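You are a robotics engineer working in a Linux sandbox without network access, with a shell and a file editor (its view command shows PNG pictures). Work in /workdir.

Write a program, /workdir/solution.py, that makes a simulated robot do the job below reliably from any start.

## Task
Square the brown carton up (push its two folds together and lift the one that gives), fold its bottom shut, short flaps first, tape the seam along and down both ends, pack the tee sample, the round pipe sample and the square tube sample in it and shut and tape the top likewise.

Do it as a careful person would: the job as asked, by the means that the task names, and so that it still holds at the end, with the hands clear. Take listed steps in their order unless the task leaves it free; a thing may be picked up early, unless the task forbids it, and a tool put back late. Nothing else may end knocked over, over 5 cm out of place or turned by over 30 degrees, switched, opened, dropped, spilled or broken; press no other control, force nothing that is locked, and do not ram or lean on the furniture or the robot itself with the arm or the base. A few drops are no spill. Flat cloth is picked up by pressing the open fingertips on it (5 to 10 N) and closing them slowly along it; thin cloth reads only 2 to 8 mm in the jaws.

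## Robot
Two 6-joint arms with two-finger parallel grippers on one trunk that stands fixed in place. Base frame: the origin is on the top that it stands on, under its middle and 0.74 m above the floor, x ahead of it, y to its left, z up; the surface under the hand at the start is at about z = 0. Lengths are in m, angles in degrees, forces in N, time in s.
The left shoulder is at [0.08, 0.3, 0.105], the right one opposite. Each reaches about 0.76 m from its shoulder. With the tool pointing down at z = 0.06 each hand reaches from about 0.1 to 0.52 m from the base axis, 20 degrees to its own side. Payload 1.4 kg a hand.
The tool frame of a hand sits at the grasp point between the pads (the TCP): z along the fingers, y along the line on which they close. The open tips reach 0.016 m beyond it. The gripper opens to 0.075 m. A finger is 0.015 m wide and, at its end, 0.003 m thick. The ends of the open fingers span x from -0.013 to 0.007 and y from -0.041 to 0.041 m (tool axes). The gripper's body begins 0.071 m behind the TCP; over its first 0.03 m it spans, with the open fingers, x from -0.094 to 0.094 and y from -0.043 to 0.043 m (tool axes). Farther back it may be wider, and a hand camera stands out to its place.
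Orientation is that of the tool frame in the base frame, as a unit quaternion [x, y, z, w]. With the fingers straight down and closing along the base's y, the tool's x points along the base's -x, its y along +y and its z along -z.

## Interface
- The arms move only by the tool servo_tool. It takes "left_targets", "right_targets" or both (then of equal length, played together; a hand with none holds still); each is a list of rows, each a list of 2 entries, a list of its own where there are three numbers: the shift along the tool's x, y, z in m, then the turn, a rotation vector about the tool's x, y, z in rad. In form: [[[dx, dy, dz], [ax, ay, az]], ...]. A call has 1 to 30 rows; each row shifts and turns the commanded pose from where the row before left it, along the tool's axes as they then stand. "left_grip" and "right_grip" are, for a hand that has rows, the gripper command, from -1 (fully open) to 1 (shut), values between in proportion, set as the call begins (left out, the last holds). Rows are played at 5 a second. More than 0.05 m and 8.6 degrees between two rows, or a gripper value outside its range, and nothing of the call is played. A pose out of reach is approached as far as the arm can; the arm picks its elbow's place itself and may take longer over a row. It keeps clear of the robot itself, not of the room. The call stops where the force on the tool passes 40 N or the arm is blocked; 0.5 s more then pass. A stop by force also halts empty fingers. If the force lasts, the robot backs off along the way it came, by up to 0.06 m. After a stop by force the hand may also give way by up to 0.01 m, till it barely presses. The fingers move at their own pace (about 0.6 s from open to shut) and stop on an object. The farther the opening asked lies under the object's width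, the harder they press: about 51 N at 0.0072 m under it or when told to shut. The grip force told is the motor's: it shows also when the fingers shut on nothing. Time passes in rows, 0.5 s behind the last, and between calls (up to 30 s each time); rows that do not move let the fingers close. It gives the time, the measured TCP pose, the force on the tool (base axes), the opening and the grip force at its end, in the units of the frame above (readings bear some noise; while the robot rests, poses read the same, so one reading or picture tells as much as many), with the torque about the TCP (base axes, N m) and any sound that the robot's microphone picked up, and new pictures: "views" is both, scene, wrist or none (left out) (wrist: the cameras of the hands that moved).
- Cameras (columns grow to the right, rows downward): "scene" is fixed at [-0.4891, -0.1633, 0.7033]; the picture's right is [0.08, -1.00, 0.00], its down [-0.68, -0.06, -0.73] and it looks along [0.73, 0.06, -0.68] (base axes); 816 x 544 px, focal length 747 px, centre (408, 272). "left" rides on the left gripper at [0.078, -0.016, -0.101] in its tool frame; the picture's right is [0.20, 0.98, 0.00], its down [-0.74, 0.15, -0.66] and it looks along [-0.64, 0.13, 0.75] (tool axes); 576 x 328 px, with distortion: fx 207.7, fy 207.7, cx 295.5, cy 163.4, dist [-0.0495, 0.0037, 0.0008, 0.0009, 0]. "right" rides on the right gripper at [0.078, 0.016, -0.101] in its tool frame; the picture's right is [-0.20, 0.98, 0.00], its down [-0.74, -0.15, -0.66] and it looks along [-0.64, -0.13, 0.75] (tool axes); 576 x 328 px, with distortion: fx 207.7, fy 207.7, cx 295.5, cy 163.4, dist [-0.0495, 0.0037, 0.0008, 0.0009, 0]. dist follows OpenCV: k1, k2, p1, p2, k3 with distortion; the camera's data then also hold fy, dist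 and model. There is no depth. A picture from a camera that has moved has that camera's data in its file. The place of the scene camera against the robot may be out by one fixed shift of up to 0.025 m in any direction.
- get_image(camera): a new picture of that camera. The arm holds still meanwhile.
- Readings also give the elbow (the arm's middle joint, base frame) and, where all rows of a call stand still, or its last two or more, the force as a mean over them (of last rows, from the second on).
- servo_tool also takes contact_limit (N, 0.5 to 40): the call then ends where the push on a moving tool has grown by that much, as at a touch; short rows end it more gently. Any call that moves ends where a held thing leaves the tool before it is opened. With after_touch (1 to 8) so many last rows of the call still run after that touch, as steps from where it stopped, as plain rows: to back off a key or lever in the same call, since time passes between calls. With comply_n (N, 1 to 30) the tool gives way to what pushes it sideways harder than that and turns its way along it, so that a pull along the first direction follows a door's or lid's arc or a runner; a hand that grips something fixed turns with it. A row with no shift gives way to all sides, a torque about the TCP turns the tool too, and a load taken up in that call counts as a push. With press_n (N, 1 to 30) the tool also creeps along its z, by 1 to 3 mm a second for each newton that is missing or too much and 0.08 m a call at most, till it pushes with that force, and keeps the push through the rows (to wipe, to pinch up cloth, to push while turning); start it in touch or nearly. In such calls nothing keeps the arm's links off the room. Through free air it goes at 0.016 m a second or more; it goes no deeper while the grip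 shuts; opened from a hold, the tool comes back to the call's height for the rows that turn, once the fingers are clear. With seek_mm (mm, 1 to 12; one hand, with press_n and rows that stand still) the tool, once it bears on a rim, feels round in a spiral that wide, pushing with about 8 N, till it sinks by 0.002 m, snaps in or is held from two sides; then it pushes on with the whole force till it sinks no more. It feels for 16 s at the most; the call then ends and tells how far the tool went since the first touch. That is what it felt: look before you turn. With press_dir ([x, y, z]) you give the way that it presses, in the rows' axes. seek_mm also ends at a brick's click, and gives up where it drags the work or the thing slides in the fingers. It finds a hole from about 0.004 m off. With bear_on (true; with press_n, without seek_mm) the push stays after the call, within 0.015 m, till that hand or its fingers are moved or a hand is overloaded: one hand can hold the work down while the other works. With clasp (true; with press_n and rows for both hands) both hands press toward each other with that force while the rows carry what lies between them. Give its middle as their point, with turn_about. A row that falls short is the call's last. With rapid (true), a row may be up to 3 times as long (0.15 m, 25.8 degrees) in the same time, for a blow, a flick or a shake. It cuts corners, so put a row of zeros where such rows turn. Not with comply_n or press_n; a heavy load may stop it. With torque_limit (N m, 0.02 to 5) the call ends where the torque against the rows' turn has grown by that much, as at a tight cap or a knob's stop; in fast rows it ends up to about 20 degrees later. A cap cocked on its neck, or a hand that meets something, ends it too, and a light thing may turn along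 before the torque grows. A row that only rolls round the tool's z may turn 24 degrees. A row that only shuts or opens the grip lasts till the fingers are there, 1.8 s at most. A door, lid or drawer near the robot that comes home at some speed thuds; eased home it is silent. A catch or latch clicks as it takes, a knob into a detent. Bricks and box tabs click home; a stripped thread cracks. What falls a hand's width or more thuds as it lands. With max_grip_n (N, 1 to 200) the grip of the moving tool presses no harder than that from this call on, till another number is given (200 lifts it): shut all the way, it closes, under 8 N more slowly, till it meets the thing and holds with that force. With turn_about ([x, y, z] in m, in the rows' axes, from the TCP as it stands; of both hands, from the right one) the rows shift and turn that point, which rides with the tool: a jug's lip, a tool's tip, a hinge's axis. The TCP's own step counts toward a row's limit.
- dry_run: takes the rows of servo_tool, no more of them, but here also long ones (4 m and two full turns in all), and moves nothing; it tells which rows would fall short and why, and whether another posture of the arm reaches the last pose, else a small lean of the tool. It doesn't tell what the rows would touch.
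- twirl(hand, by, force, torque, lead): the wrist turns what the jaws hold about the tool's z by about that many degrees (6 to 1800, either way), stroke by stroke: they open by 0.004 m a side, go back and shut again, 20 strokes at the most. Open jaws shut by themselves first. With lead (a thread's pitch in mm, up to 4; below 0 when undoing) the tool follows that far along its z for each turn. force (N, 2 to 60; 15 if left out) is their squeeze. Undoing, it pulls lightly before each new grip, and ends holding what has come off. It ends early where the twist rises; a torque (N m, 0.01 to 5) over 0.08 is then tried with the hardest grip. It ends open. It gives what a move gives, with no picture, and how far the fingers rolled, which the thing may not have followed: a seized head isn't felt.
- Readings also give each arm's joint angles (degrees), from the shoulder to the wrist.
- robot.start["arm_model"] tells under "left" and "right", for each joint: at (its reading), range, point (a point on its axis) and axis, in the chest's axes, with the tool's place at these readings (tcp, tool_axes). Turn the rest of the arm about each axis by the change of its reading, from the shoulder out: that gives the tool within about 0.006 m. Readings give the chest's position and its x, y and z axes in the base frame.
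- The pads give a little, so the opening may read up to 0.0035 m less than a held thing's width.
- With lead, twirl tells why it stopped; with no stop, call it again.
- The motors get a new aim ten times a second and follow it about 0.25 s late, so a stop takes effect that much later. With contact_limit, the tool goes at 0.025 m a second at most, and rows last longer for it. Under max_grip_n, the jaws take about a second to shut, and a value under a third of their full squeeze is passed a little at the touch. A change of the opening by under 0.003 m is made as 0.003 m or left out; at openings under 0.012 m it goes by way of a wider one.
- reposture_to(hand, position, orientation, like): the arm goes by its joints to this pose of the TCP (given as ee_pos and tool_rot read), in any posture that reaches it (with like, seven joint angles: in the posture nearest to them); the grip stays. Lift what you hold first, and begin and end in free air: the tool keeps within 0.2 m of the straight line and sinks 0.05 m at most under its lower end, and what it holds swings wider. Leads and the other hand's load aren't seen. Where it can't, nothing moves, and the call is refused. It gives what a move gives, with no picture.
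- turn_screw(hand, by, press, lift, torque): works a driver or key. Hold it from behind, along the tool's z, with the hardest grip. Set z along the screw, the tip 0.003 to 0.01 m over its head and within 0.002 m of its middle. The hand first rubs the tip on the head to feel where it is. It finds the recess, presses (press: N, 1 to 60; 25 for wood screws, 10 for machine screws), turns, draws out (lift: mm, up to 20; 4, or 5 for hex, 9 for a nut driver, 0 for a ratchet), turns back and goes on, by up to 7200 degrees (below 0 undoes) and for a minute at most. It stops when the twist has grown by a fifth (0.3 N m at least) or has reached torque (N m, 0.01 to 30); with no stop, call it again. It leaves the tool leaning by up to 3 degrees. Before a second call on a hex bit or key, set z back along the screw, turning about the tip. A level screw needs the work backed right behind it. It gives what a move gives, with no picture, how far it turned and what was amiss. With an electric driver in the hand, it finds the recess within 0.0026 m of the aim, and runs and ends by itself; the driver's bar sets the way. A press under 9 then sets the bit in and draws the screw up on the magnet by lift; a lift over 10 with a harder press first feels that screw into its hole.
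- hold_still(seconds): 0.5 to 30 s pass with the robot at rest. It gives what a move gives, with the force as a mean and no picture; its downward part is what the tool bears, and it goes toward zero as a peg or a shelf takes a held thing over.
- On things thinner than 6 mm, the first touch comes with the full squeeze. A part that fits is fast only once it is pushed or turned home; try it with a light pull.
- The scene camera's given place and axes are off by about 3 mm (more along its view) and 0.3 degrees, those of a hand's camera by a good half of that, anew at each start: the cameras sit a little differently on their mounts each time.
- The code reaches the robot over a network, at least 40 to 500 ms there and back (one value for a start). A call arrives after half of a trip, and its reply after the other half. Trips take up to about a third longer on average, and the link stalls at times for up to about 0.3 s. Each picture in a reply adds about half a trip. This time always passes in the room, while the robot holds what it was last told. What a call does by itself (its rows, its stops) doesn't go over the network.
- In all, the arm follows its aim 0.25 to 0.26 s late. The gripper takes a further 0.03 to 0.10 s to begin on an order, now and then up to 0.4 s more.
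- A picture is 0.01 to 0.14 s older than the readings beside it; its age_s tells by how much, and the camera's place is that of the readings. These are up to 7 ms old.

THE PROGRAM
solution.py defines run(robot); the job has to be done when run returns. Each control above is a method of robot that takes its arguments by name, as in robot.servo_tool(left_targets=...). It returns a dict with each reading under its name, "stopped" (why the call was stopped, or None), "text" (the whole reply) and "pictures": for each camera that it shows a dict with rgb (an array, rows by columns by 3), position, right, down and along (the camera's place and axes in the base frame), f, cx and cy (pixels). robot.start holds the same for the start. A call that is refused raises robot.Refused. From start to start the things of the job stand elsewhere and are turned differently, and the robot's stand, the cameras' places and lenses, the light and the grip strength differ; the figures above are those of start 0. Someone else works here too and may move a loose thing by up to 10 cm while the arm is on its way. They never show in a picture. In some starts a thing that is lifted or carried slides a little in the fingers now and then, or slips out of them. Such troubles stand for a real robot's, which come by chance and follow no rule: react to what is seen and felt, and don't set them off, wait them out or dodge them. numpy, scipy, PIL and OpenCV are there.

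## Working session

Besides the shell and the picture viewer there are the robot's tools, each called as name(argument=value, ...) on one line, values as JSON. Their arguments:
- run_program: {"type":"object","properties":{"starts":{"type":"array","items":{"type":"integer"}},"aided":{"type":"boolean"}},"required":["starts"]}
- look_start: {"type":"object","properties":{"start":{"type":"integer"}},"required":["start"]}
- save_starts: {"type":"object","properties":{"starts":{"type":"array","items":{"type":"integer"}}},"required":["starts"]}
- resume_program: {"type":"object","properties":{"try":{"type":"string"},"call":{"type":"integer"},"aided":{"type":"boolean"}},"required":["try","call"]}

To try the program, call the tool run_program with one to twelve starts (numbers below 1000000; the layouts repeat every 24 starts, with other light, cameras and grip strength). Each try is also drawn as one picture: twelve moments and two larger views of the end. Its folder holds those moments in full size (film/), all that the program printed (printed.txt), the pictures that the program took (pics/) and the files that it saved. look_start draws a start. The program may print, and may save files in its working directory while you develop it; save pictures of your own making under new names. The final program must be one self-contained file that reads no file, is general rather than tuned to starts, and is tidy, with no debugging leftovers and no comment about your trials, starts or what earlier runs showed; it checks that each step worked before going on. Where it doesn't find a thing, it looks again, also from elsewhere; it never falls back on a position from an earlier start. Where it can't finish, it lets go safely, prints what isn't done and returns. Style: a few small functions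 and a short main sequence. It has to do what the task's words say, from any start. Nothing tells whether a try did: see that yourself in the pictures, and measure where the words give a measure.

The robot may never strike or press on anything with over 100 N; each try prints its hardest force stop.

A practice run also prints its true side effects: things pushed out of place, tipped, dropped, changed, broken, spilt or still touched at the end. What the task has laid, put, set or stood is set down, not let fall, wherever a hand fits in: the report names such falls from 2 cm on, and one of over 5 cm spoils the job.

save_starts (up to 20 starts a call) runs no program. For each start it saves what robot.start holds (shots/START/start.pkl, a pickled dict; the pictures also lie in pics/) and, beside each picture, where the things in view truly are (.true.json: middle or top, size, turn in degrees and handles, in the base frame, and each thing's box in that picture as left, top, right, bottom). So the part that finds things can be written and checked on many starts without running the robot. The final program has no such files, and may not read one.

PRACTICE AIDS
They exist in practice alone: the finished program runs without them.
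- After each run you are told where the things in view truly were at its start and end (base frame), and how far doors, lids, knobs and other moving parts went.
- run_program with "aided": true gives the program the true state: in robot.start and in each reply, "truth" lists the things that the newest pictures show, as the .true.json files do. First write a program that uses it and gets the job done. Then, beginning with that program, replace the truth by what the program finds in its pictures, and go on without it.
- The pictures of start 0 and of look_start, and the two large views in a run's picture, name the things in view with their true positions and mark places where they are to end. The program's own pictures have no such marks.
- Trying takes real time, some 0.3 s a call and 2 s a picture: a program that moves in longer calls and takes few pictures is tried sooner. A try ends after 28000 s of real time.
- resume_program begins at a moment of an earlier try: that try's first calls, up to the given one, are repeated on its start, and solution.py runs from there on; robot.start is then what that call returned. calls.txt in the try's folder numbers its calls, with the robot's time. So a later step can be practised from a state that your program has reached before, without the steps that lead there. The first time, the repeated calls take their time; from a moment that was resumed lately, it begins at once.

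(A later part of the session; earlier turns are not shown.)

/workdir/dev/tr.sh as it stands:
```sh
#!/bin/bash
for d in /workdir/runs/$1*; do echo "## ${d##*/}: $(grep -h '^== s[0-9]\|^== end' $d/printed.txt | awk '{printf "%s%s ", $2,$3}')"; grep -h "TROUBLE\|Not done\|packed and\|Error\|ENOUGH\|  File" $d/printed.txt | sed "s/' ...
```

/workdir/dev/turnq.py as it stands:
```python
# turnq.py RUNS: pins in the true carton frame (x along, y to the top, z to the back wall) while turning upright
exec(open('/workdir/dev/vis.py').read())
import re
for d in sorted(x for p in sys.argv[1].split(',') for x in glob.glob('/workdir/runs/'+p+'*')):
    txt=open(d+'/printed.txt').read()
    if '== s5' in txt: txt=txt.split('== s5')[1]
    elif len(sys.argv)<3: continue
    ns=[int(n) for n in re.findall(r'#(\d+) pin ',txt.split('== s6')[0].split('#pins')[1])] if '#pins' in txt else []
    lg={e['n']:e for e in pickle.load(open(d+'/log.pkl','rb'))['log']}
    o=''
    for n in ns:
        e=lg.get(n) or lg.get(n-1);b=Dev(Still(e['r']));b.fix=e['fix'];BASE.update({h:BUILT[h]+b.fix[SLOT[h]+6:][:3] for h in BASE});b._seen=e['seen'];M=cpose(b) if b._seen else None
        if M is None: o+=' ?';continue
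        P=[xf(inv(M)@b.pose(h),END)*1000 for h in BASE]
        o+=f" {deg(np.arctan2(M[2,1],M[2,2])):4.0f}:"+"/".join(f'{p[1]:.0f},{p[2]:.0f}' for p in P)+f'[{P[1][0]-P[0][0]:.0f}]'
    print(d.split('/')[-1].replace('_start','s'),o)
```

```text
truly, at the end (base frame, m): brown carton middle [0.392, -0.166, 0.052], turned -56.0 degrees; brown carton back top flap middle [0.299, -0.235, 0.103], turned to 90.0 degrees (shut 90.0, open 0.0); brown carton back wall middle [0.268, -0.257, 0.052], turned to 92.5 degrees (shut 90.0, open 0.0); red tape gun middle [0.399, -0.423, 0.029], turned 45.0 degrees; brown carton left top flap middle [0.29, -0.149, 0.097], turned to 92.7 degrees (shut 90.0, open 0.0); brown carton left wall middle [0.268, -0.118, 0.052], turned to 87.5 degrees (shut 90.0, open 0.0); brown carton front top flap middle [0.36, -0.187, 0.103], turned to 90.4 degrees (shut 90.0, open 0.0); leaflet middle [0.426, 0.056, 0.133], turned -35.0 degrees
truly, parts that move: brown carton back top flap turns from 90 (shut) to 0 (open) degrees: 0 at the start, 0 to 90.5 on the way, 90 at the end; brown carton back wall turns from 90 (shut) to 0 (open) degrees: 178 at the start, 45 to 178 on the way, 92.5 at the end; brown carton back bottom flap turns from 90 (shut) to 0 (open) degrees: 0 at the start, -1.7 to 90.6 on the way, 90 at the end; brown carton front top flap turns from 90 (shut) to 0 (open) degrees: 0 at the start, -0.2 to 90.4 on the way, 90.4 at the end; brown carton left top flap turns from 90 (shut) to 0 (open) degrees: 0 at the start, 0 to 152.9 on the way, 92.7 at the end; brown carton left wall turns from 90 (shut) to 0 (open) degrees: 2 at the start, 2 to 135 on the way, 87.5 at the end; brown carton front bottom flap turns from 90 (shut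) to 0 (open) degrees: 0 at the start, -1.5 to 90.6 on the way, 90 at the end; brown carton left bottom flap turns from 90 (shut) to 0 (open) degrees: 0 at the start, 0 to 156.2 on the way, 89.7 at the end

start 9: the program ran to its end; ended at 2396 s after 1432 calls; force stops 0; side effects: none; picture: runs/092_start9/film.png
truly, at the start (base frame, m): tee sample middle [0.608, -0.193, 0.018], turned 140.0 degrees; brown carton inside top [0.093, -0.175, 0.079], turned -67.0 degrees; round pipe sample middle [0.685, -0.099, 0.019], turned -132.0 degrees; square tube sample middle [0.608, -0.382, 0.015], turned -66.0 degrees; brown carton back top flap middle [0.274, -0.262, 0.011], turned to 0.0 degrees (shut 90.0, open 0.0); red tape gun middle [0.401, -0.48, 0.029], turned 50.0 degrees; brown carton back wall middle [0.192, -0.297, 0.011], turned to 178.0 degrees (shut 90.0, open 0.0); leaflet middle [0.422, 0.034, 0.133], turned -35.0 degrees; brown carton front top flap middle [0.216, -0.124, 0.002], turned to 0.0 degrees (shut 90.0, open 0.0); brown carton left top flap middle [0.199, -0.093, 0.008], turned to 0.0 degrees (shut 90.0, open 0.0); brown carton back bottom flap middle [0.11, -0.331, 0.011], turned to 0.0 degrees (shut 90.0, open 0.0); brown carton left wall middle [0.121, -0.126, 0.008], turned to 2.0 degrees (shut 90.0, open 0.0); brown carton front bottom flap middle [0.052, -0.192, 0.002], turned to 0.0 degrees (shut 90.0, open 0.0); brown carton left bottom flap middle [0.042, -0.158, 0.008], turned to 0.0 degrees (shut 90.0, open 0.0); insulating tape middle [0.697, -0.548, 0.01], turned -51.0 degrees
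truly, at the end (base frame, m): brown carton middle [0.393, -0.163, 0.052], turned -57.0 degrees; brown carton back top flap middle [0.299, -0.231, 0.103], turned to 90.2 degrees (shut 90.0, open 0.0); brown carton left top flap middle [0.291, -0.145, 0.098], turned to 91.4 degrees (shut 90.0, open 0.0); brown carton left wall middle [0.269, -0.114, 0.052], turned to 87.5 degrees (shut 90.0, open 0.0); brown carton back wall middle [0.267, -0.252, 0.052], turned to 92.5 degrees (shut 90.0, open 0.0); leaflet middle [0.404, 0.094, 0.133], turned -40.0 degrees; red tape gun middle [0.404, -0.481, 0.029], turned 48.0 degrees; brown carton front top flap middle [0.361, -0.184, 0.103], turned to 90.3 degrees (shut 90.0, open 0.0)
truly, parts that move: brown carton back top flap turns from 90 (shut) to 0 (open) degrees: 0 at the start, -1 to 90.5 on the way, 90.2 at the end; brown carton back wall turns from 90 (shut) to 0 (open) degrees: 178 at the start, 45 to 178 on the way, 92.5 at the end; brown carton front top flap turns from 90 (shut) to 0 (open) degrees: 0 at the start, -0.5 to 90.4 on the way, 90.3 at the end; brown carton left top flap turns from 90 (shut) to 0 (open) degrees: 0 at the start, 0 to 149.1 on the way, 91.4 at the end; brown carton back bottom flap turns from 90 (shut) to 0 (open) degrees: 0 at the start, -1.3 to 90.5 on the way, 90 at the end; brown carton left wall turns from 90 (shut) to 0 (open) degrees: 2 at the start, 2 to 135 on the way, 87.5 at the end; brown carton front bottom flap turns from 90 (shut) to 0 (open) degrees: 0 at the start, 0 to 90.6 on the way, 90 at the end; brown carton left bottom flap turns from 90 (shut) to 0 (open) degrees: 0 at the start, 0 to 154.5 on the way, 89.7 at the end

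start 13: the program ran to its end; ended at 2843 s after 1693 calls; force stops 0; side effects: none; picture: runs/092_start13/film.png
truly, at the start (base frame, m): brown carton middle [0.146, -0.148, 0.002], turned -34.0 degrees; tee sample middle [0.566, -0.312, 0.018], turned -29.0 degrees; brown carton inside top [0.121, -0.185, 0.079], turned -34.0 degrees; round pipe sample middle [0.582, -0.552, 0.019], turned -111.0 degrees; square tube sample middle [0.754, -0.436, 0.015], turned 39.0 degrees; leaflet middle [0.392, 0.036, 0.133], turned -32.0 degrees; red tape gun middle [0.401, -0.48, 0.029], turned 50.0 degrees; brown carton right bottom flap middle [0.253, -0.321, 0.004], turned to -0.0 degrees (shut 90.0, open 0.0); brown carton back bottom flap middle [0.221, -0.305, 0.011], turned to 0.0 degrees (shut 90.0, open 0.0); brown carton left top flap middle [0.164, -0.058, 0.008], turned to 0.0 degrees (shut 90.0, open 0.0); brown carton front top flap middle [0.196, -0.074, 0.002], turned to 0.0 degrees (shut 90.0, open 0.0); brown carton back top flap middle [0.32, -0.157, 0.011], turned to 0.0 degrees (shut 90.0, open 0.0); brown carton back wall middle [0.271, -0.231, 0.011], turned to 178.0 degrees (shut 90.0, open 0.0); brown carton left wall middle [0.117, -0.128, 0.008], turned to 2.0 degrees (shut 90.0, open 0.0); brown carton front bottom flap middle [0.097, -0.222, 0.002], turned to 0.0 degrees (shut 90.0, open 0.0)
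truly, at the end (base frame, m): brown carton middle [0.395, -0.162, 0.052], turned -57.0 degrees; brown carton back top flap middle [0.302, -0.231, 0.103], turned to 90.2 degrees (shut 90.0, open 0.0); brown carton back wall middle [0.27, -0.252, 0.052], turned to 92.6 degrees (shut 90.0, open 0.0); red tape gun middle [0.405, -0.484, 0.029], turned 48.0 degrees; brown carton left top flap middle [0.293, -0.144, 0.096], turned to 94.4 degrees (shut 90.0, open 0.0); brown carton left wall middle [0.271, -0.114, 0.052], turned to 87.4 degrees (shut 90.0, open 0.0); leaflet middle [0.392, 0.036, 0.133], turned -32.0 degrees; brown carton front top flap middle [0.363, -0.183, 0.103], turned to 90.4 degrees (shut 90.0, open 0.0)
truly, parts that move: brown carton right bottom flap turns from 90 (shut) to 0 (open) degrees: -0 at the start, -0 to 156.3 on the way, 89.7 at the end; brown carton back bottom flap turns from 90 (shut) to 0 (open) degrees: 0 at the start, -1.7 to 90.5 on the way, 90 at the end; brown carton left top flap turns from 90 (shut) to 0 (open) degrees: 0 at the start, 0 to 155.1 on the way, 94.4 at the end; brown carton front top flap turns from 90 (shut) to 0 (open) degrees: 0 at the start, -1.8 to 90.5 on the way, 90.4 at the end; brown carton back top flap turns from 90 (shut) to 0 (open) degrees: 0 at the start, -2.7 to 90.6 on the way, 90.2 at the end; brown carton back wall turns from 90 (shut) to 0 (open) degrees: 178 at the start, 45 to 178 on the way, 92.6 at the end; brown carton left wall turns from 90 (shut) to 0 (open) degrees: 2 at the start, 2 to 135 on the way, 87.4 at the end; brown carton front bottom flap turns from 90 (shut) to 0 (open) degrees: 0 at the start, -1.1 to 90.4 on the way, 90 at the end

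start 14: the program ran to its end; ended at 2624 s after 1580 calls; force stops 0; side effects: none; picture: runs/092_start14/film.png
truly, at the start (base frame, m): brown carton middle [0.102, -0.175, 0.002], turned -43.0 degrees; tee sample middle [0.768, -0.279, 0.018], turned 177.0 degrees; brown carton inside top [0.071, -0.207, 0.079], turned -43.0 degrees; round pipe sample middle [0.668, -0.213, 0.019], turned -50.0 degrees; square tube sample middle [0.721, -0.408, 0.015], turned 76.0 degrees; brown carton back top flap middle [0.272, -0.214, 0.011], turned to 0.0 degrees (shut 90.0, open 0.0); red tape gun middle [0.471, -0.48, 0.029], turned 50.0 degrees; brown carton back wall middle [0.211, -0.278, 0.011], turned to 178.0 degrees (shut 90.0, open 0.0); leaflet middle [0.44, -0.04, 0.133], turned -61.0 degrees; brown carton back bottom flap middle [0.15, -0.343, 0.011], turned to 0.0 degrees (shut 90.0, open 0.0); brown carton front top flap middle [0.163, -0.111, 0.002], turned to 0.0 degrees (shut 90.0, open 0.0); brown carton left top flap middle [0.135, -0.089, 0.008], turned to 0.0 degrees (shut 90.0, open 0.0); brown carton left wall middle [0.077, -0.151, 0.008], turned to 2.0 degrees (shut 90.0, open 0.0); brown carton front bottom flap middle [0.041, -0.24, 0.002], turned to 0.0 degrees (shut 90.0, open 0.0); brown carton left bottom flap middle [0.018, -0.213, 0.008], turned to 0.0 degrees (shut 90.0, open 0.0)
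truly, at the end (base frame, m): brown carton middle [0.386, -0.158, 0.052], turned -60.0 degrees; leaflet middle [0.457, 0.054, 0.133], turned -59.0 degrees; brown carton back top flap middle [0.29, -0.222, 0.103], turned to 90.1 degrees (shut 90.0, open 0.0); brown carton left wall middle [0.265, -0.103, 0.052], turned to 87.5 degrees (shut 90.0, open 0.0); brown carton back wall middle [0.257, -0.241, 0.052], turned to 92.5 degrees (shut 90.0, open 0.0); brown carton left top flap middle [0.286, -0.135, 0.098], turned to 92.5 degrees (shut 90.0, open 0.0); brown carton front top flap middle [0.353, -0.177, 0.103], turned to 90.3 degrees (shut 90.0, open 0.0); red tape gun middle [0.473, -0.487, 0.029], turned 48.0 degrees
truly, parts that move: brown carton back top flap turns from 90 (shut) to 0 (open) degrees: 0 at the start, -2.9 to 90.4 on the way, 90.1 at the end; brown carton back wall turns from 90 (shut) to 0 (open) degrees: 178 at the start, 45 to 178 on the way, 92.5 at the end; brown carton back bottom flap turns from 90 (shut) to 0 (open) degrees: 0 at the start, -1.7 to 90.7 on the way, 90 at the end; brown carton front top flap turns from 90 (shut) to 0 (open) degrees: 0 at the start, -1.8 to 90.4 on the way, 90.3 at the end; brown carton left top flap turns from 90 (shut) to 0 (open) degrees: 0 at the start, 0 to 152.7 on the way, 92.5 at the end; brown carton left wall turns from 90 (shut) to 0 (open) degrees: 2 at the start, 2 to 135 on the way, 87.5 at the end; brown carton front bottom flap turns from 90 (shut) to 0 (open) degrees: 0 at the start, -1.5 to 90.4 on the way, 90 at the end; brown carton left bottom flap turns from 90 (shut) to 0 (open) degrees: 0 at the start, 0 to 156.6 on the way, 89.7 at the end

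start 17: the program ran to its end; ended at 2114 s after 1479 calls; force stops 0; side effects: none; picture: runs/092_start17/film.png
truly, at the start (base frame, m): tee sample middle [0.764, -0.163, 0.018], turned 61.0 degrees; round pipe sample middle [0.401, -0.194, 0.019], turned 144.0 degrees; square tube sample middle [0.627, -0.312, 0.015], turned 58.0 degrees; brown carton back top flap middle [0.34, -0.267, 0.011], turned to 0.0 degrees (shut 90.0, open 0.0); brown carton right wall middle [0.27, -0.332, 0.004], turned to 2.0 degrees (shut 90.0, open 0.0); brown carton back wall middle [0.257, -0.299, 0.011], turned to 178.0 degrees (shut 90.0, open 0.0); red tape gun middle [0.471, -0.48, 0.029], turned 50.0 degrees; brown carton front top flap middle [0.285, -0.127, 0.002], turned to 0.0 degrees (shut 90.0, open 0.0); brown carton right bottom flap middle [0.191, -0.363, 0.004], turned to -0.0 degrees (shut 90.0, open 0.0); brown carton back bottom flap middle [0.174, -0.332, 0.011], turned to 0.0 degrees (shut 90.0, open 0.0); brown carton left top flap middle [0.269, -0.096, 0.008], turned to 0.0 degrees (shut 90.0, open 0.0); brown carton left wall middle [0.189, -0.127, 0.008], turned to 2.0 degrees (shut 90.0, open 0.0); leaflet middle [0.475, 0.077, 0.133], turned -49.0 degrees; brown carton front bottom flap middle [0.12, -0.192, 0.002], turned to 0.0 degrees (shut 90.0, open 0.0); brown carton left bottom flap middle [0.11, -0.158, 0.008], turned to 0.0 degrees (shut 90.0, open 0.0)
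truly, at the end (base frame, m): brown carton middle [0.386, -0.161, 0.052], turned -54.0 degrees; brown carton back top flap middle [0.296, -0.234, 0.103], turned to 90.2 degrees (shut 90.0, open 0.0); brown carton right top flap middle [0.368, -0.269, 0.094], turned to 97.0 degrees (shut 90.0, open 0.0); brown carton back wall middle [0.266, -0.256, 0.052], turned to 92.4 degrees (shut 90.0, open 0.0); brown carton right wall middle [0.392, -0.299, 0.052], turned to 87.6 degrees (shut 90.0, open 0.0); brown carton left top flap middle [0.283, -0.148, 0.097], turned to 93.4 degrees (shut 90.0, open 0.0); brown carton left wall middle [0.259, -0.118, 0.052], turned to 87.6 degrees (shut 90.0, open 0.0); brown carton front top flap middle [0.355, -0.183, 0.103], turned to 90.4 degrees (shut 90.0, open 0.0); red tape gun middle [0.471, -0.486, 0.029], turned 48.0 degrees; leaflet middle [0.475, 0.077, 0.133], turned -49.0 degrees
truly, parts that move: brown carton back top flap turns from 90 (shut) to 0 (open) degrees: 0 at the start, -0.5 to 90.5 on the way, 90.2 at the end; brown carton right wall turns from 90 (shut) to 0 (open) degrees: 2 at the start, 2 to 135 on the way, 87.6 at the end; brown carton back wall turns from 90 (shut) to 0 (open) degrees: 178 at the start, 45 to 178 on the way, 92.4 at the end; brown carton front top flap turns from 90 (shut) to 0 (open) degrees: 0 at the start, -0.5 to 90.4 on the way, 90.4 at the end; brown carton right bottom flap turns from 90 (shut) to 0 (open) degrees: -0 at the start, -0.1 to 156.4 on the way, 89.7 at the end; brown carton back bottom flap turns from 90 (shut) to 0 (open) degrees: 0 at the start, -1.7 to 90.5 on the way, 90 at the end; brown carton left top flap turns from 90 (shut) to 0 (open) degrees: 0 at the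 start, 0 to 154.1 on the way, 93.4 at the end; brown carton left wall turns from 90 (shut) to 0 (open) degrees: 2 at the start, 2 to 135 on the way, 87.6 at the end

start 19: the program ran to its end; ended at 2385 s after 1551 calls; force stops 0; side effects: lab carton right is still touched; lab carton left is still touched; picture: runs/092_start19/film.png
truly, at the start (base frame, m): brown carton middle [0.099, -0.16, 0.002], turned -46.0 degrees; tee sample middle [0.66, -0.415, 0.018], turned 50.0 degrees; brown carton inside top [0.067, -0.191, 0.079], turned -46.0 degrees; round pipe sample middle [0.717, -0.244, 0.019], turned 30.0 degrees; square tube sample middle [0.59, -0.347, 0.015], turned -71.0 degrees; red tape gun middle [0.401, -0.48, 0.029], turned 50.0 degrees; leaflet middle [0.356, -0.046, 0.133], turned -47.0 degrees; brown carton right bottom flap middle [0.168, -0.351, 0.004], turned to -0.0 degrees (shut 90.0, open 0.0); brown carton back bottom flap middle [0.14, -0.329, 0.011], turned to 0.0 degrees (shut 90.0, open 0.0); brown carton right wall middle [0.229, -0.292, 0.004], turned to 2.0 degrees (shut 90.0, open 0.0); brown carton left top flap middle [0.135, -0.075, 0.008], turned to 0.0 degrees (shut 90.0, open 0.0); brown carton back wall middle [0.204, -0.267, 0.011], turned to 178.0 degrees (shut 90.0, open 0.0); brown carton front top flap middle [0.163, -0.098, 0.002], turned to 0.0 degrees (shut 90.0, open 0.0); brown carton right top flap middle [0.289, -0.233, 0.004], turned to -0.0 degrees (shut 90.0, open 0.0); brown carton back top flap middle [0.267, -0.205, 0.011], turned to 0.0 degrees (shut 90.0, open 0.0); brown carton front bottom flap middle [0.036, -0.222, 0.002], turned to 0.0 degrees (shut 90.0, open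 0.0)
truly, at the end (base frame, m): brown carton middle [0.333, -0.275, 0.052], turned -91.0 degrees; brown carton left wall middle [0.258, -0.165, 0.052], turned to 87.5 degrees (shut 90.0, open 0.0); brown carton right wall middle [0.254, -0.389, 0.052], turned to 87.5 degrees (shut 90.0, open 0.0); brown carton right top flap middle [0.254, -0.351, 0.096], turned to 94.9 degrees (shut 90.0, open 0.0); brown carton left top flap middle [0.259, -0.203, 0.097], turned to 93.3 degrees (shut 90.0, open 0.0); brown carton left bottom flap middle [0.259, -0.203, 0.005], turned to 89.7 degrees (shut 90.0, open 0.0); brown carton back top flap middle [0.218, -0.279, 0.103], turned to 89.9 degrees (shut 90.0, open 0.0); brown carton back wall middle [0.18, -0.279, 0.052], turned to 92.5 degrees (shut 90.0, open 0.0); brown carton front top flap middle [0.295, -0.275, 0.103], turned to 90.3 degrees (shut 90.0, open 0.0); brown carton back bottom flap middle [0.218, -0.279, 0.002], turned to 90.0 degrees (shut 90.0, open 0.0); brown carton front bottom flap middle [0.295, -0.275, 0.002], turned to 90.0 degrees (shut 90.0, open 0.0); red tape gun middle [0.406, -0.469, 0.029], turned 48.0 degrees; leaflet middle [0.463, 0.003, 0.133], turned -48.0 degrees
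truly, parts that move: brown carton right bottom flap turns from 90 (shut) to 0 (open) degrees: -0 at the start, -0 to 152.8 on the way, 89.7 at the end; brown carton back bottom flap turns from 90 (shut) to 0 (open) degrees: 0 at the start, -0.7 to 90.4 on the way, 90 at the end; brown carton right wall turns from 90 (shut) to 0 (open) degrees: 2 at the start, 2 to 135 on the way, 87.5 at the end; brown carton left top flap turns from 90 (shut) to 0 (open) degrees: 0 at the start, 0 to 154.4 on the way, 93.3 at the end; brown carton back wall turns from 90 (shut) to 0 (open) degrees: 178 at the start, 45 to 178 on the way, 92.5 at the end; brown carton front top flap turns from 90 (shut) to 0 (open) degrees: 0 at the start, -0.6 to 90.4 on the way, 90.3 at the end; brown carton right top flap turns from 90 (shut) to 0 (open) degrees: -0 at the start, -0 to 156.5 on the way, 94.9 at the end; brown carton back top flap turns from 90 (shut) to 0 (open) degrees: 0 at the start, -2.1 to 90.5 on the way, 89.9 at the end

start 20: the program ran to its end; ended at 2508 s after 1553 calls; force stops 0; side effects: none; picture: runs/092_start20/film.png
truly, at the start (base frame, m): brown carton middle [0.109, -0.138, 0.002], turned -43.0 degrees; tee sample middle [0.622, -0.245, 0.018], turned 115.0 degrees; brown carton inside top [0.078, -0.171, 0.079], turned -43.0 degrees; round pipe sample middle [0.739, -0.4, 0.019], turned -29.0 degrees; square tube sample middle [0.814, -0.338, 0.015], turned 89.0 degrees; red tape gun middle [0.401, -0.41, 0.029], turned 50.0 degrees; leaflet middle [0.358, 0.043, 0.133], turned -30.0 degrees; brown carton back top flap middle [0.279, -0.174, 0.011], turned to 0.0 degrees (shut 90.0, open 0.0); brown carton back wall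 middle [0.219, -0.24, 0.011], turned to 178.0 degrees (shut 90.0, open 0.0); brown carton right bottom flap middle [0.187, -0.326, 0.004], turned to -0.0 degrees (shut 90.0, open 0.0); brown carton back bottom flap middle [0.158, -0.305, 0.011], turned to 0.0 degrees (shut 90.0, open 0.0); brown carton front top flap middle [0.169, -0.073, 0.002], turned to 0.0 degrees (shut 90.0, open 0.0); insulating tape middle [0.697, -0.477, 0.01], turned -51.0 degrees; brown carton left top flap middle [0.14, -0.052, 0.008], turned to 0.0 degrees (shut 90.0, open 0.0); brown carton left wall middle [0.083, -0.114, 0.008], turned to 2.0 degrees (shut 90.0, open 0.0); brown carton front bottom flap middle [0.048, -0.203, 0.002], turned to 0.0 degrees (shut 90.0, open 0.0)
truly, at the end (base frame, m): brown carton middle [0.395, -0.162, 0.052], turned -58.0 degrees; brown carton right top flap middle [0.371, -0.269, 0.094], turned to 97.1 degrees (shut 90.0, open 0.0); brown carton back top flap middle [0.301, -0.229, 0.103], turned to 90.2 degrees (shut 90.0, open 0.0); leaflet middle [0.356, 0.044, 0.133], turned -25.0 degrees; brown carton back wall middle [0.269, -0.25, 0.052], turned to 92.5 degrees (shut 90.0, open 0.0); red tape gun middle [0.401, -0.417, 0.029], turned 47.0 degrees; brown carton right wall middle [0.392, -0.3, 0.052], turned to 87.5 degrees (shut 90.0, open 0.0); brown carton left top flap middle [0.294, -0.143, 0.097], turned to 92.7 degrees (shut 90.0, open 0.0); brown carton left wall middle [0.272, -0.111, 0.052], turned to 87.5 degrees (shut 90.0, open 0.0); brown carton front top flap middle [0.363, -0.183, 0.103], turned to 90.4 degrees (shut 90.0, open 0.0)
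truly, parts that move: brown carton back top flap turns from 90 (shut) to 0 (open) degrees: 0 at the start, -0.3 to 90.5 on the way, 90.2 at the end; brown carton back wall turns from 90 (shut) to 0 (open) degrees: 178 at the start, 45 to 178 on the way, 92.5 at the end; brown carton right bottom flap turns from 90 (shut) to 0 (open) degrees: -0 at the start, -0 to 156.5 on the way, 89.7 at the end; brown carton back bottom flap turns from 90 (shut) to 0 (open) degrees: 0 at the start, -1.4 to 90.7 on the way, 90 at the end; brown carton front top flap turns from 90 (shut) to 0 (open) degrees: 0 at the start, -0.7 to 90.4 on the way, 90.4 at the end; brown carton left top flap turns from 90 (shut) to 0 (open) degrees: 0 at the start, 0 to 152.9 on the way, 92.7 at the end; brown carton left wall turns from 90 (shut) to 0 (open) degrees: 2 at the start, 2 to 135 on the way, 87.5 at the end; brown carton front bottom flap turns from 90 (shut) to 0 (open) degrees: 0 at the start, -0.5 to 90.6 on the way, 90 at the end

start 23: the program ran to its end; ended at 2470 s after 1832 calls; force stops 0; side effects: none; picture: runs/092_start23/film.png
truly, at the start (base frame, m): brown carton middle [0.144, -0.195, 0.002], turned -52.0 degrees; tee sample middle [0.812, -0.411, 0.018], turned 51.0 degrees; brown carton inside top [0.109, -0.223, 0.079], turned -52.0 degrees; round pipe sample middle [0.549, -0.226, 0.019], turned -20.0 degrees; square tube sample middle [0.594, -0.35, 0.015], turned 104.0 degrees; brown carton back top flap middle [0.306, -0.259, 0.011], turned to 0.0 degrees (shut 90.0, open 0.0); red tape gun middle [0.401, -0.48, 0.029], turned 50.0 degrees; brown carton back wall middle [0.236, -0.314, 0.011], turned to 178.0 degrees (shut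 90.0, open 0.0); leaflet middle [0.33, 0.008, 0.133], turned -58.0 degrees; brown carton front top flap middle [0.214, -0.141, 0.002], turned to 0.0 degrees (shut 90.0, open 0.0); brown carton back bottom flap middle [0.165, -0.368, 0.011], turned to 0.0 degrees (shut 90.0, open 0.0); brown carton left top flap middle [0.189, -0.116, 0.008], turned to 0.0 degrees (shut 90.0, open 0.0); brown carton left wall middle [0.122, -0.168, 0.008], turned to 2.0 degrees (shut 90.0, open 0.0); brown carton front bottom flap middle [0.074, -0.25, 0.002], turned to 0.0 degrees (shut 90.0, open 0.0); brown carton left bottom flap middle [0.055, -0.22, 0.008], turned to 0.0 degrees (shut 90.0, open 0.0); insulating tape middle [0.697, -0.548, 0.01], turned -51.0 degrees
truly, at the end (base frame, m): brown carton middle [0.308, -0.155, 0.052], turned -63.0 degrees; brown carton right top flap middle [0.273, -0.259, 0.095], turned to 96.5 degrees (shut 90.0, open 0.0); brown carton left top flap middle [0.209, -0.126, 0.098], turned to 91.6 degrees (shut 90.0, open 0.0); brown carton left wall middle [0.19, -0.093, 0.052], turned to 87.4 degrees (shut 90.0, open 0.0); brown carton back top flap middle [0.208, -0.213, 0.103], turned to 90.1 degrees (shut 90.0, open 0.0); leaflet middle [0.343, 0.012, 0.133], turned -52.0 degrees; red tape gun middle [0.396, -0.485, 0.029], turned 49.0 degrees; brown carton back wall middle [0.174, -0.231, 0.052], turned to 92.6 degrees (shut 90.0, open 0.0); brown carton front top flap middle [0.274, -0.172, 0.103], turned to 90.3 degrees (shut 90.0, open 0.0)
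truly, parts that move: brown carton back top flap turns from 90 (shut) to 0 (open) degrees: 0 at the start, -2.2 to 90.5 on the way, 90.1 at the end; brown carton back wall turns from 90 (shut) to 0 (open) degrees: 178 at the start, 45 to 178 on the way, 92.6 at the end; brown carton front top flap turns from 90 (shut) to 0 (open) degrees: 0 at the start, -0.7 to 90.4 on the way, 90.3 at the end; brown carton back bottom flap turns from 90 (shut) to 0 (open) degrees: 0 at the start, -1.5 to 90.5 on the way, 90 at the end; brown carton left top flap turns from 90 (shut) to 0 (open) degrees: 0 at the start, 0 to 151.2 on the way, 91.6 at the end; brown carton left wall turns from 90 (shut) to 0 (open) degrees: 2 at the start, 2 to 135 on the way, 87.4 at the end; brown carton front bottom flap turns from 90 (shut) to 0 (open) degrees: 0 at the start, -1.4 to 90.5 on the way, 90 at the end; brown carton left bottom flap turns from 90 (shut) to 0 (open) degrees: 0 at the start, 0 to 157.3 on the way, 89.7 at the end

start 28: the program ran to its end; ended at 2135 s after 1365 calls; force stops 0; side effects: none; picture: runs/092_start28/film.png
truly, at the start (base frame, m): brown carton middle [0.103, -0.145, 0.002], turned -45.0 degrees; tee sample middle [0.677, -0.174, 0.018], turned 154.0 degrees; brown carton inside top [0.071, -0.176, 0.079], turned -45.0 degrees; round pipe sample middle [0.319, -0.12, 0.019], turned -164.0 degrees; square tube sample middle [0.663, -0.305, 0.015], turned -29.0 degrees; red tape gun middle [0.401, -0.41, 0.029], turned 50.0 degrees; brown carton back top flap middle [0.271, -0.188, 0.011], turned to 0.0 degrees (shut 90.0, open 0.0); brown carton back wall middle [0.209, -0.251, 0.011], turned to 178.0 degrees (shut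 90.0, open 0.0); brown carton back bottom flap middle [0.146, -0.314, 0.011], turned to 0.0 degrees (shut 90.0, open 0.0); leaflet middle [0.404, 0.042, 0.133], turned -44.0 degrees; brown carton front top flap middle [0.165, -0.082, 0.002], turned to 0.0 degrees (shut 90.0, open 0.0); brown carton left top flap middle [0.138, -0.06, 0.008], turned to 0.0 degrees (shut 90.0, open 0.0); insulating tape middle [0.697, -0.477, 0.01], turned -51.0 degrees; brown carton left wall middle [0.078, -0.12, 0.008], turned to 2.0 degrees (shut 90.0, open 0.0); brown carton front bottom flap middle [0.04, -0.208, 0.002], turned to 0.0 degrees (shut 90.0, open 0.0); brown carton left bottom flap middle [0.018, -0.18, 0.008], turned to 0.0 degrees (shut 90.0, open 0.0)
truly, at the end (base frame, m): brown carton middle [0.392, -0.161, 0.052], turned -57.0 degrees; brown carton back top flap middle [0.298, -0.228, 0.103], turned to 90.2 degrees (shut 90.0, open 0.0); leaflet middle [0.383, 0.064, 0.133], turned -38.0 degrees; brown carton left top flap middle [0.29, -0.142, 0.098], turned to 91.5 degrees (shut 90.0, open 0.0); brown carton back wall middle [0.266, -0.249, 0.052], turned to 92.5 degrees (shut 90.0, open 0.0); brown carton left wall middle [0.268, -0.111, 0.052], turned to 87.5 degrees (shut 90.0, open 0.0); red tape gun middle [0.397, -0.411, 0.029], turned 47.0 degrees; brown carton front top flap middle [0.36, -0.181, 0.103], turned to 90.3 degrees (shut 90.0, open 0.0)
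truly, parts that move: brown carton back top flap turns from 90 (shut) to 0 (open) degrees: 0 at the start, -2.3 to 90.5 on the way, 90.2 at the end; brown carton back wall turns from 90 (shut) to 0 (open) degrees: 178 at the start, 45 to 178 on the way, 92.5 at the end; brown carton back bottom flap turns from 90 (shut) to 0 (open) degrees: 0 at the start, -1.2 to 90.5 on the way, 90 at the end; brown carton front top flap turns from 90 (shut) to 0 (open) degrees: 0 at the start, -0.4 to 90.4 on the way, 90.3 at the end; brown carton left top flap turns from 90 (shut) to 0 (open) degrees: 0 at the start, 0 to 151 on the way, 91.5 at the end; brown carton left wall turns from 90 (shut) to 0 (open) degrees: 2 at the start, 2 to 135 on the way, 87.5 at the end; brown carton front bottom flap turns from 90 (shut) to 0 (open) degrees: 0 at the start, -0.1 to 90.5 on the way, 90 at the end; brown carton left bottom flap turns from 90 (shut) to 0 (open) degrees: 0 at the start, 0 to 156.3 on the way, 89.7 at the end
```

```bash
cd /workdir && cp -r src /tmp/src_092 && dev/tr.sh 092 900 | sed 's/s[0-9]*@[0-9]* //g'; python3 dev/turnq.py 092 | cut -c1-230
```

```text
## 092_start0: end@1347 
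The carton is packed and taped.
## 092_start1: end@1681 
T #962  1 (right hand): the held thing left the tool [<lambda>:2347 pack:2324 fetch:2313 bring_closer:2216 put:1362 bring:1220 travel:800 set_out:820 play:2469]
T #1257  12 (right hand): the force on the tool passed its limit at 42 N (the readings are from after the stop) [shut:1893 fold_against:1787 approach:1257 bring:1220 travel:800 set_out:820 play:2469]
T #1458  2 (left hand): the arm was blocked (hand on something outside) [shut:1895 fold_held:1848 bear:672 move:646 play:2469]
The carton is packed and taped.
## 092_start13: end@1693 
T #1437 no free way for the left hand [tape:2056 withdraw:1209 travel:800 set_out:815]
T #1613 no free way for the left hand [tape:2056 withdraw:1209 travel:800 set_out:815]
The carton is packed and taped.
## 092_start14: end@1580 
T #49  4 (left hand): the arm was blocked [make_room:2263 move_leaflet:2128 move:646 play:2469]
T #1525  22 (left hand): the arm was blocked [tidy:2293 move_leaflet:2111 approach:1257 bring:1220 travel:800 set_out:822 play:2469]
T #1541  24 (left hand): the arm was blocked [tidy:2293 move_leaflet:2111 approach:1257 bring:1220 travel:800 set_out:820 play:2469]
T #1562  2 (left hand): the arm was blocked (forearm on something outside) [tidy:2293 move_leaflet:2116 move:646 play:2469]
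T #1580  24 (left hand): the arm was blocked [tidy:2293 move_leaflet:2111 approach:1257 bring:1220 travel:800 set_out:820 play:2469]
ENOUGH
## 092_start17: end@1479 
The carton is packed and taped.
## 092_start19: end@1551 
T #762  9 (left hand): the arm was blocked (hand on something outside) [_turn:2538 turn_upright:1676 clasp:1573 play:2469]
T #1437  9 (left hand): the arm was blocked (hand on something outside) [tidy:2292 slide:1592 clasp:1573 play:2469]
T #1463  7 (left hand): the arm was blocked (hand on something outside) [tidy:2292 slide:1592 clasp:1573 play:2469]
T #1507  6 (left hand): the arm was blocked (hand on something outside) [tidy:2292 slide:1592 clasp:1573 play:2469]
T #1551  4 (left hand): the arm was blocked (hand on something outside) [tidy:2292 slide:1592 clasp:1573 play:2469]
ENOUGH
## 092_start20: end@1553 
The carton is packed and taped.
## 092_start23: end@1832 
T #1505 the tape does not cover the seam []
The carton is packed and taped.
## 092_start28: end@1365 
The carton is packed and taped.
## 092_start3: end@1465 
The carton is packed and taped.
## 092_start7: end@1571 
T #1396 the tape does not cover the seam []
The carton is packed and taped.
## 092_start9: end@1431 
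T #57  10 (left hand): the arm was blocked (forearm on something outside) [make_room:2263 move_leaflet:2122 follow:695 play:2469]
T #1389 the left hand cannot reach there [tidy:2293 move_leaflet:2111 approach:1257 bring:1225 travel:800]
T #1403 the left hand cannot reach there [tidy:2293 move_leaflet:2111 approach:1257 bring:1225 travel:800]
T #1417 the left hand cannot reach there [tidy:2293 move_leaflet:2111 approach:1257 bring:1225 travel:800]
T #1431 the left hand cannot reach there [tidy:2293 move_leaflet:2111 approach:1257 bring:1225 travel:800]
ENOUGH
092s0   -90:24,-24/30,-37[227] -180:24,-35/27,-32[227]  158:27,-33/26,-32[228]  159:26,-33/26,-31[229]  138:22,-24/23,-32[228]  113:24,-25/21,-34[227]   93:21,-24/20,-36[228]
092s1   -90:24,-30/27,-38[227] -173:23,-37/25,-34[229]  156:28,-36/24,-34[229]  157:26,-32/24,-34[229]  138:25,-25/22,-35[228]  114:25,-29/21,-36[228]   93:22,-25/20,-37[228]
092s13   -90:30,-24/28,-35[229] -170:22,-30/27,-31[229]  155:26,-33/26,-32[229]  155:24,-30/26,-32[229]  133:22,-24/24,-33[229]  111:25,-29/23,-35[229]   92:23,-24/23,-35[229]
092s14   -90:25,-28/26,-39[226] -165:17,-36/25,-33[227]  160:23,-37/22,-33[227]  160:21,-34/22,-34[227]  156:19,-27/21,-33[227]  133:13,-16/18,-32[227]  137:-1,13/6,-9[226]
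092s17   -90:29,-29/27,-39[228] -177:24,-42/24,-36[227]  144:30,-40/23,-38[228]  161:25,-36/24,-36[228]  140:22,-26/22,-38[227]  113:24,-28/21,-40[227]   93:22,-28/21,-41[227]
092s19   -90:25,-31/26,-42[230] -178:24,-35/27,-34[229]  162:25,-36/26,-33[229]  162:26,-37/26,-32[230]
092s20   -90:24,-25/27,-37[227]  178:22,-37/22,-34[228]  163:24,-37/23,-35[228]  164:23,-36/22,-33[229]  163:22,-33/21,-34[228]  141:11,-12/15,-29[227]  149:-3,14/-0,-2[228]
092s23   -90:25,-29/30,-40[226] -162:25,-34/31,-35[227]  142:32,-36/26,-34[228]  161:27,-33/28,-33[227]  140:19,-21/25,-34[226]  111:22,-27/22,-36[226]   90:22,-27/22,-38[227]
092s28   -90:30,-28/26,-36[227] -162:20,-34/25,-33[227]  142:29,-34/23,-34[228]  159:26,-32/24,-33[228]  141:21,-24/22,-34[227]  118:21,-27/20,-36[227]   92:21,-27/20,-38[227]
092s3   -90:26,-28/25,-38[227] -160:21,-34/24,-36[227]  155:27,-37/23,-37[227]  164:24,-35/24,-37[228]  165:21,-30/24,-37[228]  179:6,-28/25,-36[227]  180:22,3/28,-18[227]
092s7   -90:27,-25/30,-38[228] -163:23,-35/29,-34[227]  136:35,-36/27,-35[228]  158:26,-30/29,-33[229]  137:20,-20/27,-34[227]  110:23,-26/25,-36[227]   90:24,-26/24,-37[228]
092s9   -90:25,-26/28,-37[225] -162:20,-33/26,-34[225]  147:28,-36/25,-37[225]  160:24,-32/25,-36[226]  140:18,-25/24,-36[225]  115:20,-26/23,-37[225]   91:21,-27/23,-39[225]
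```

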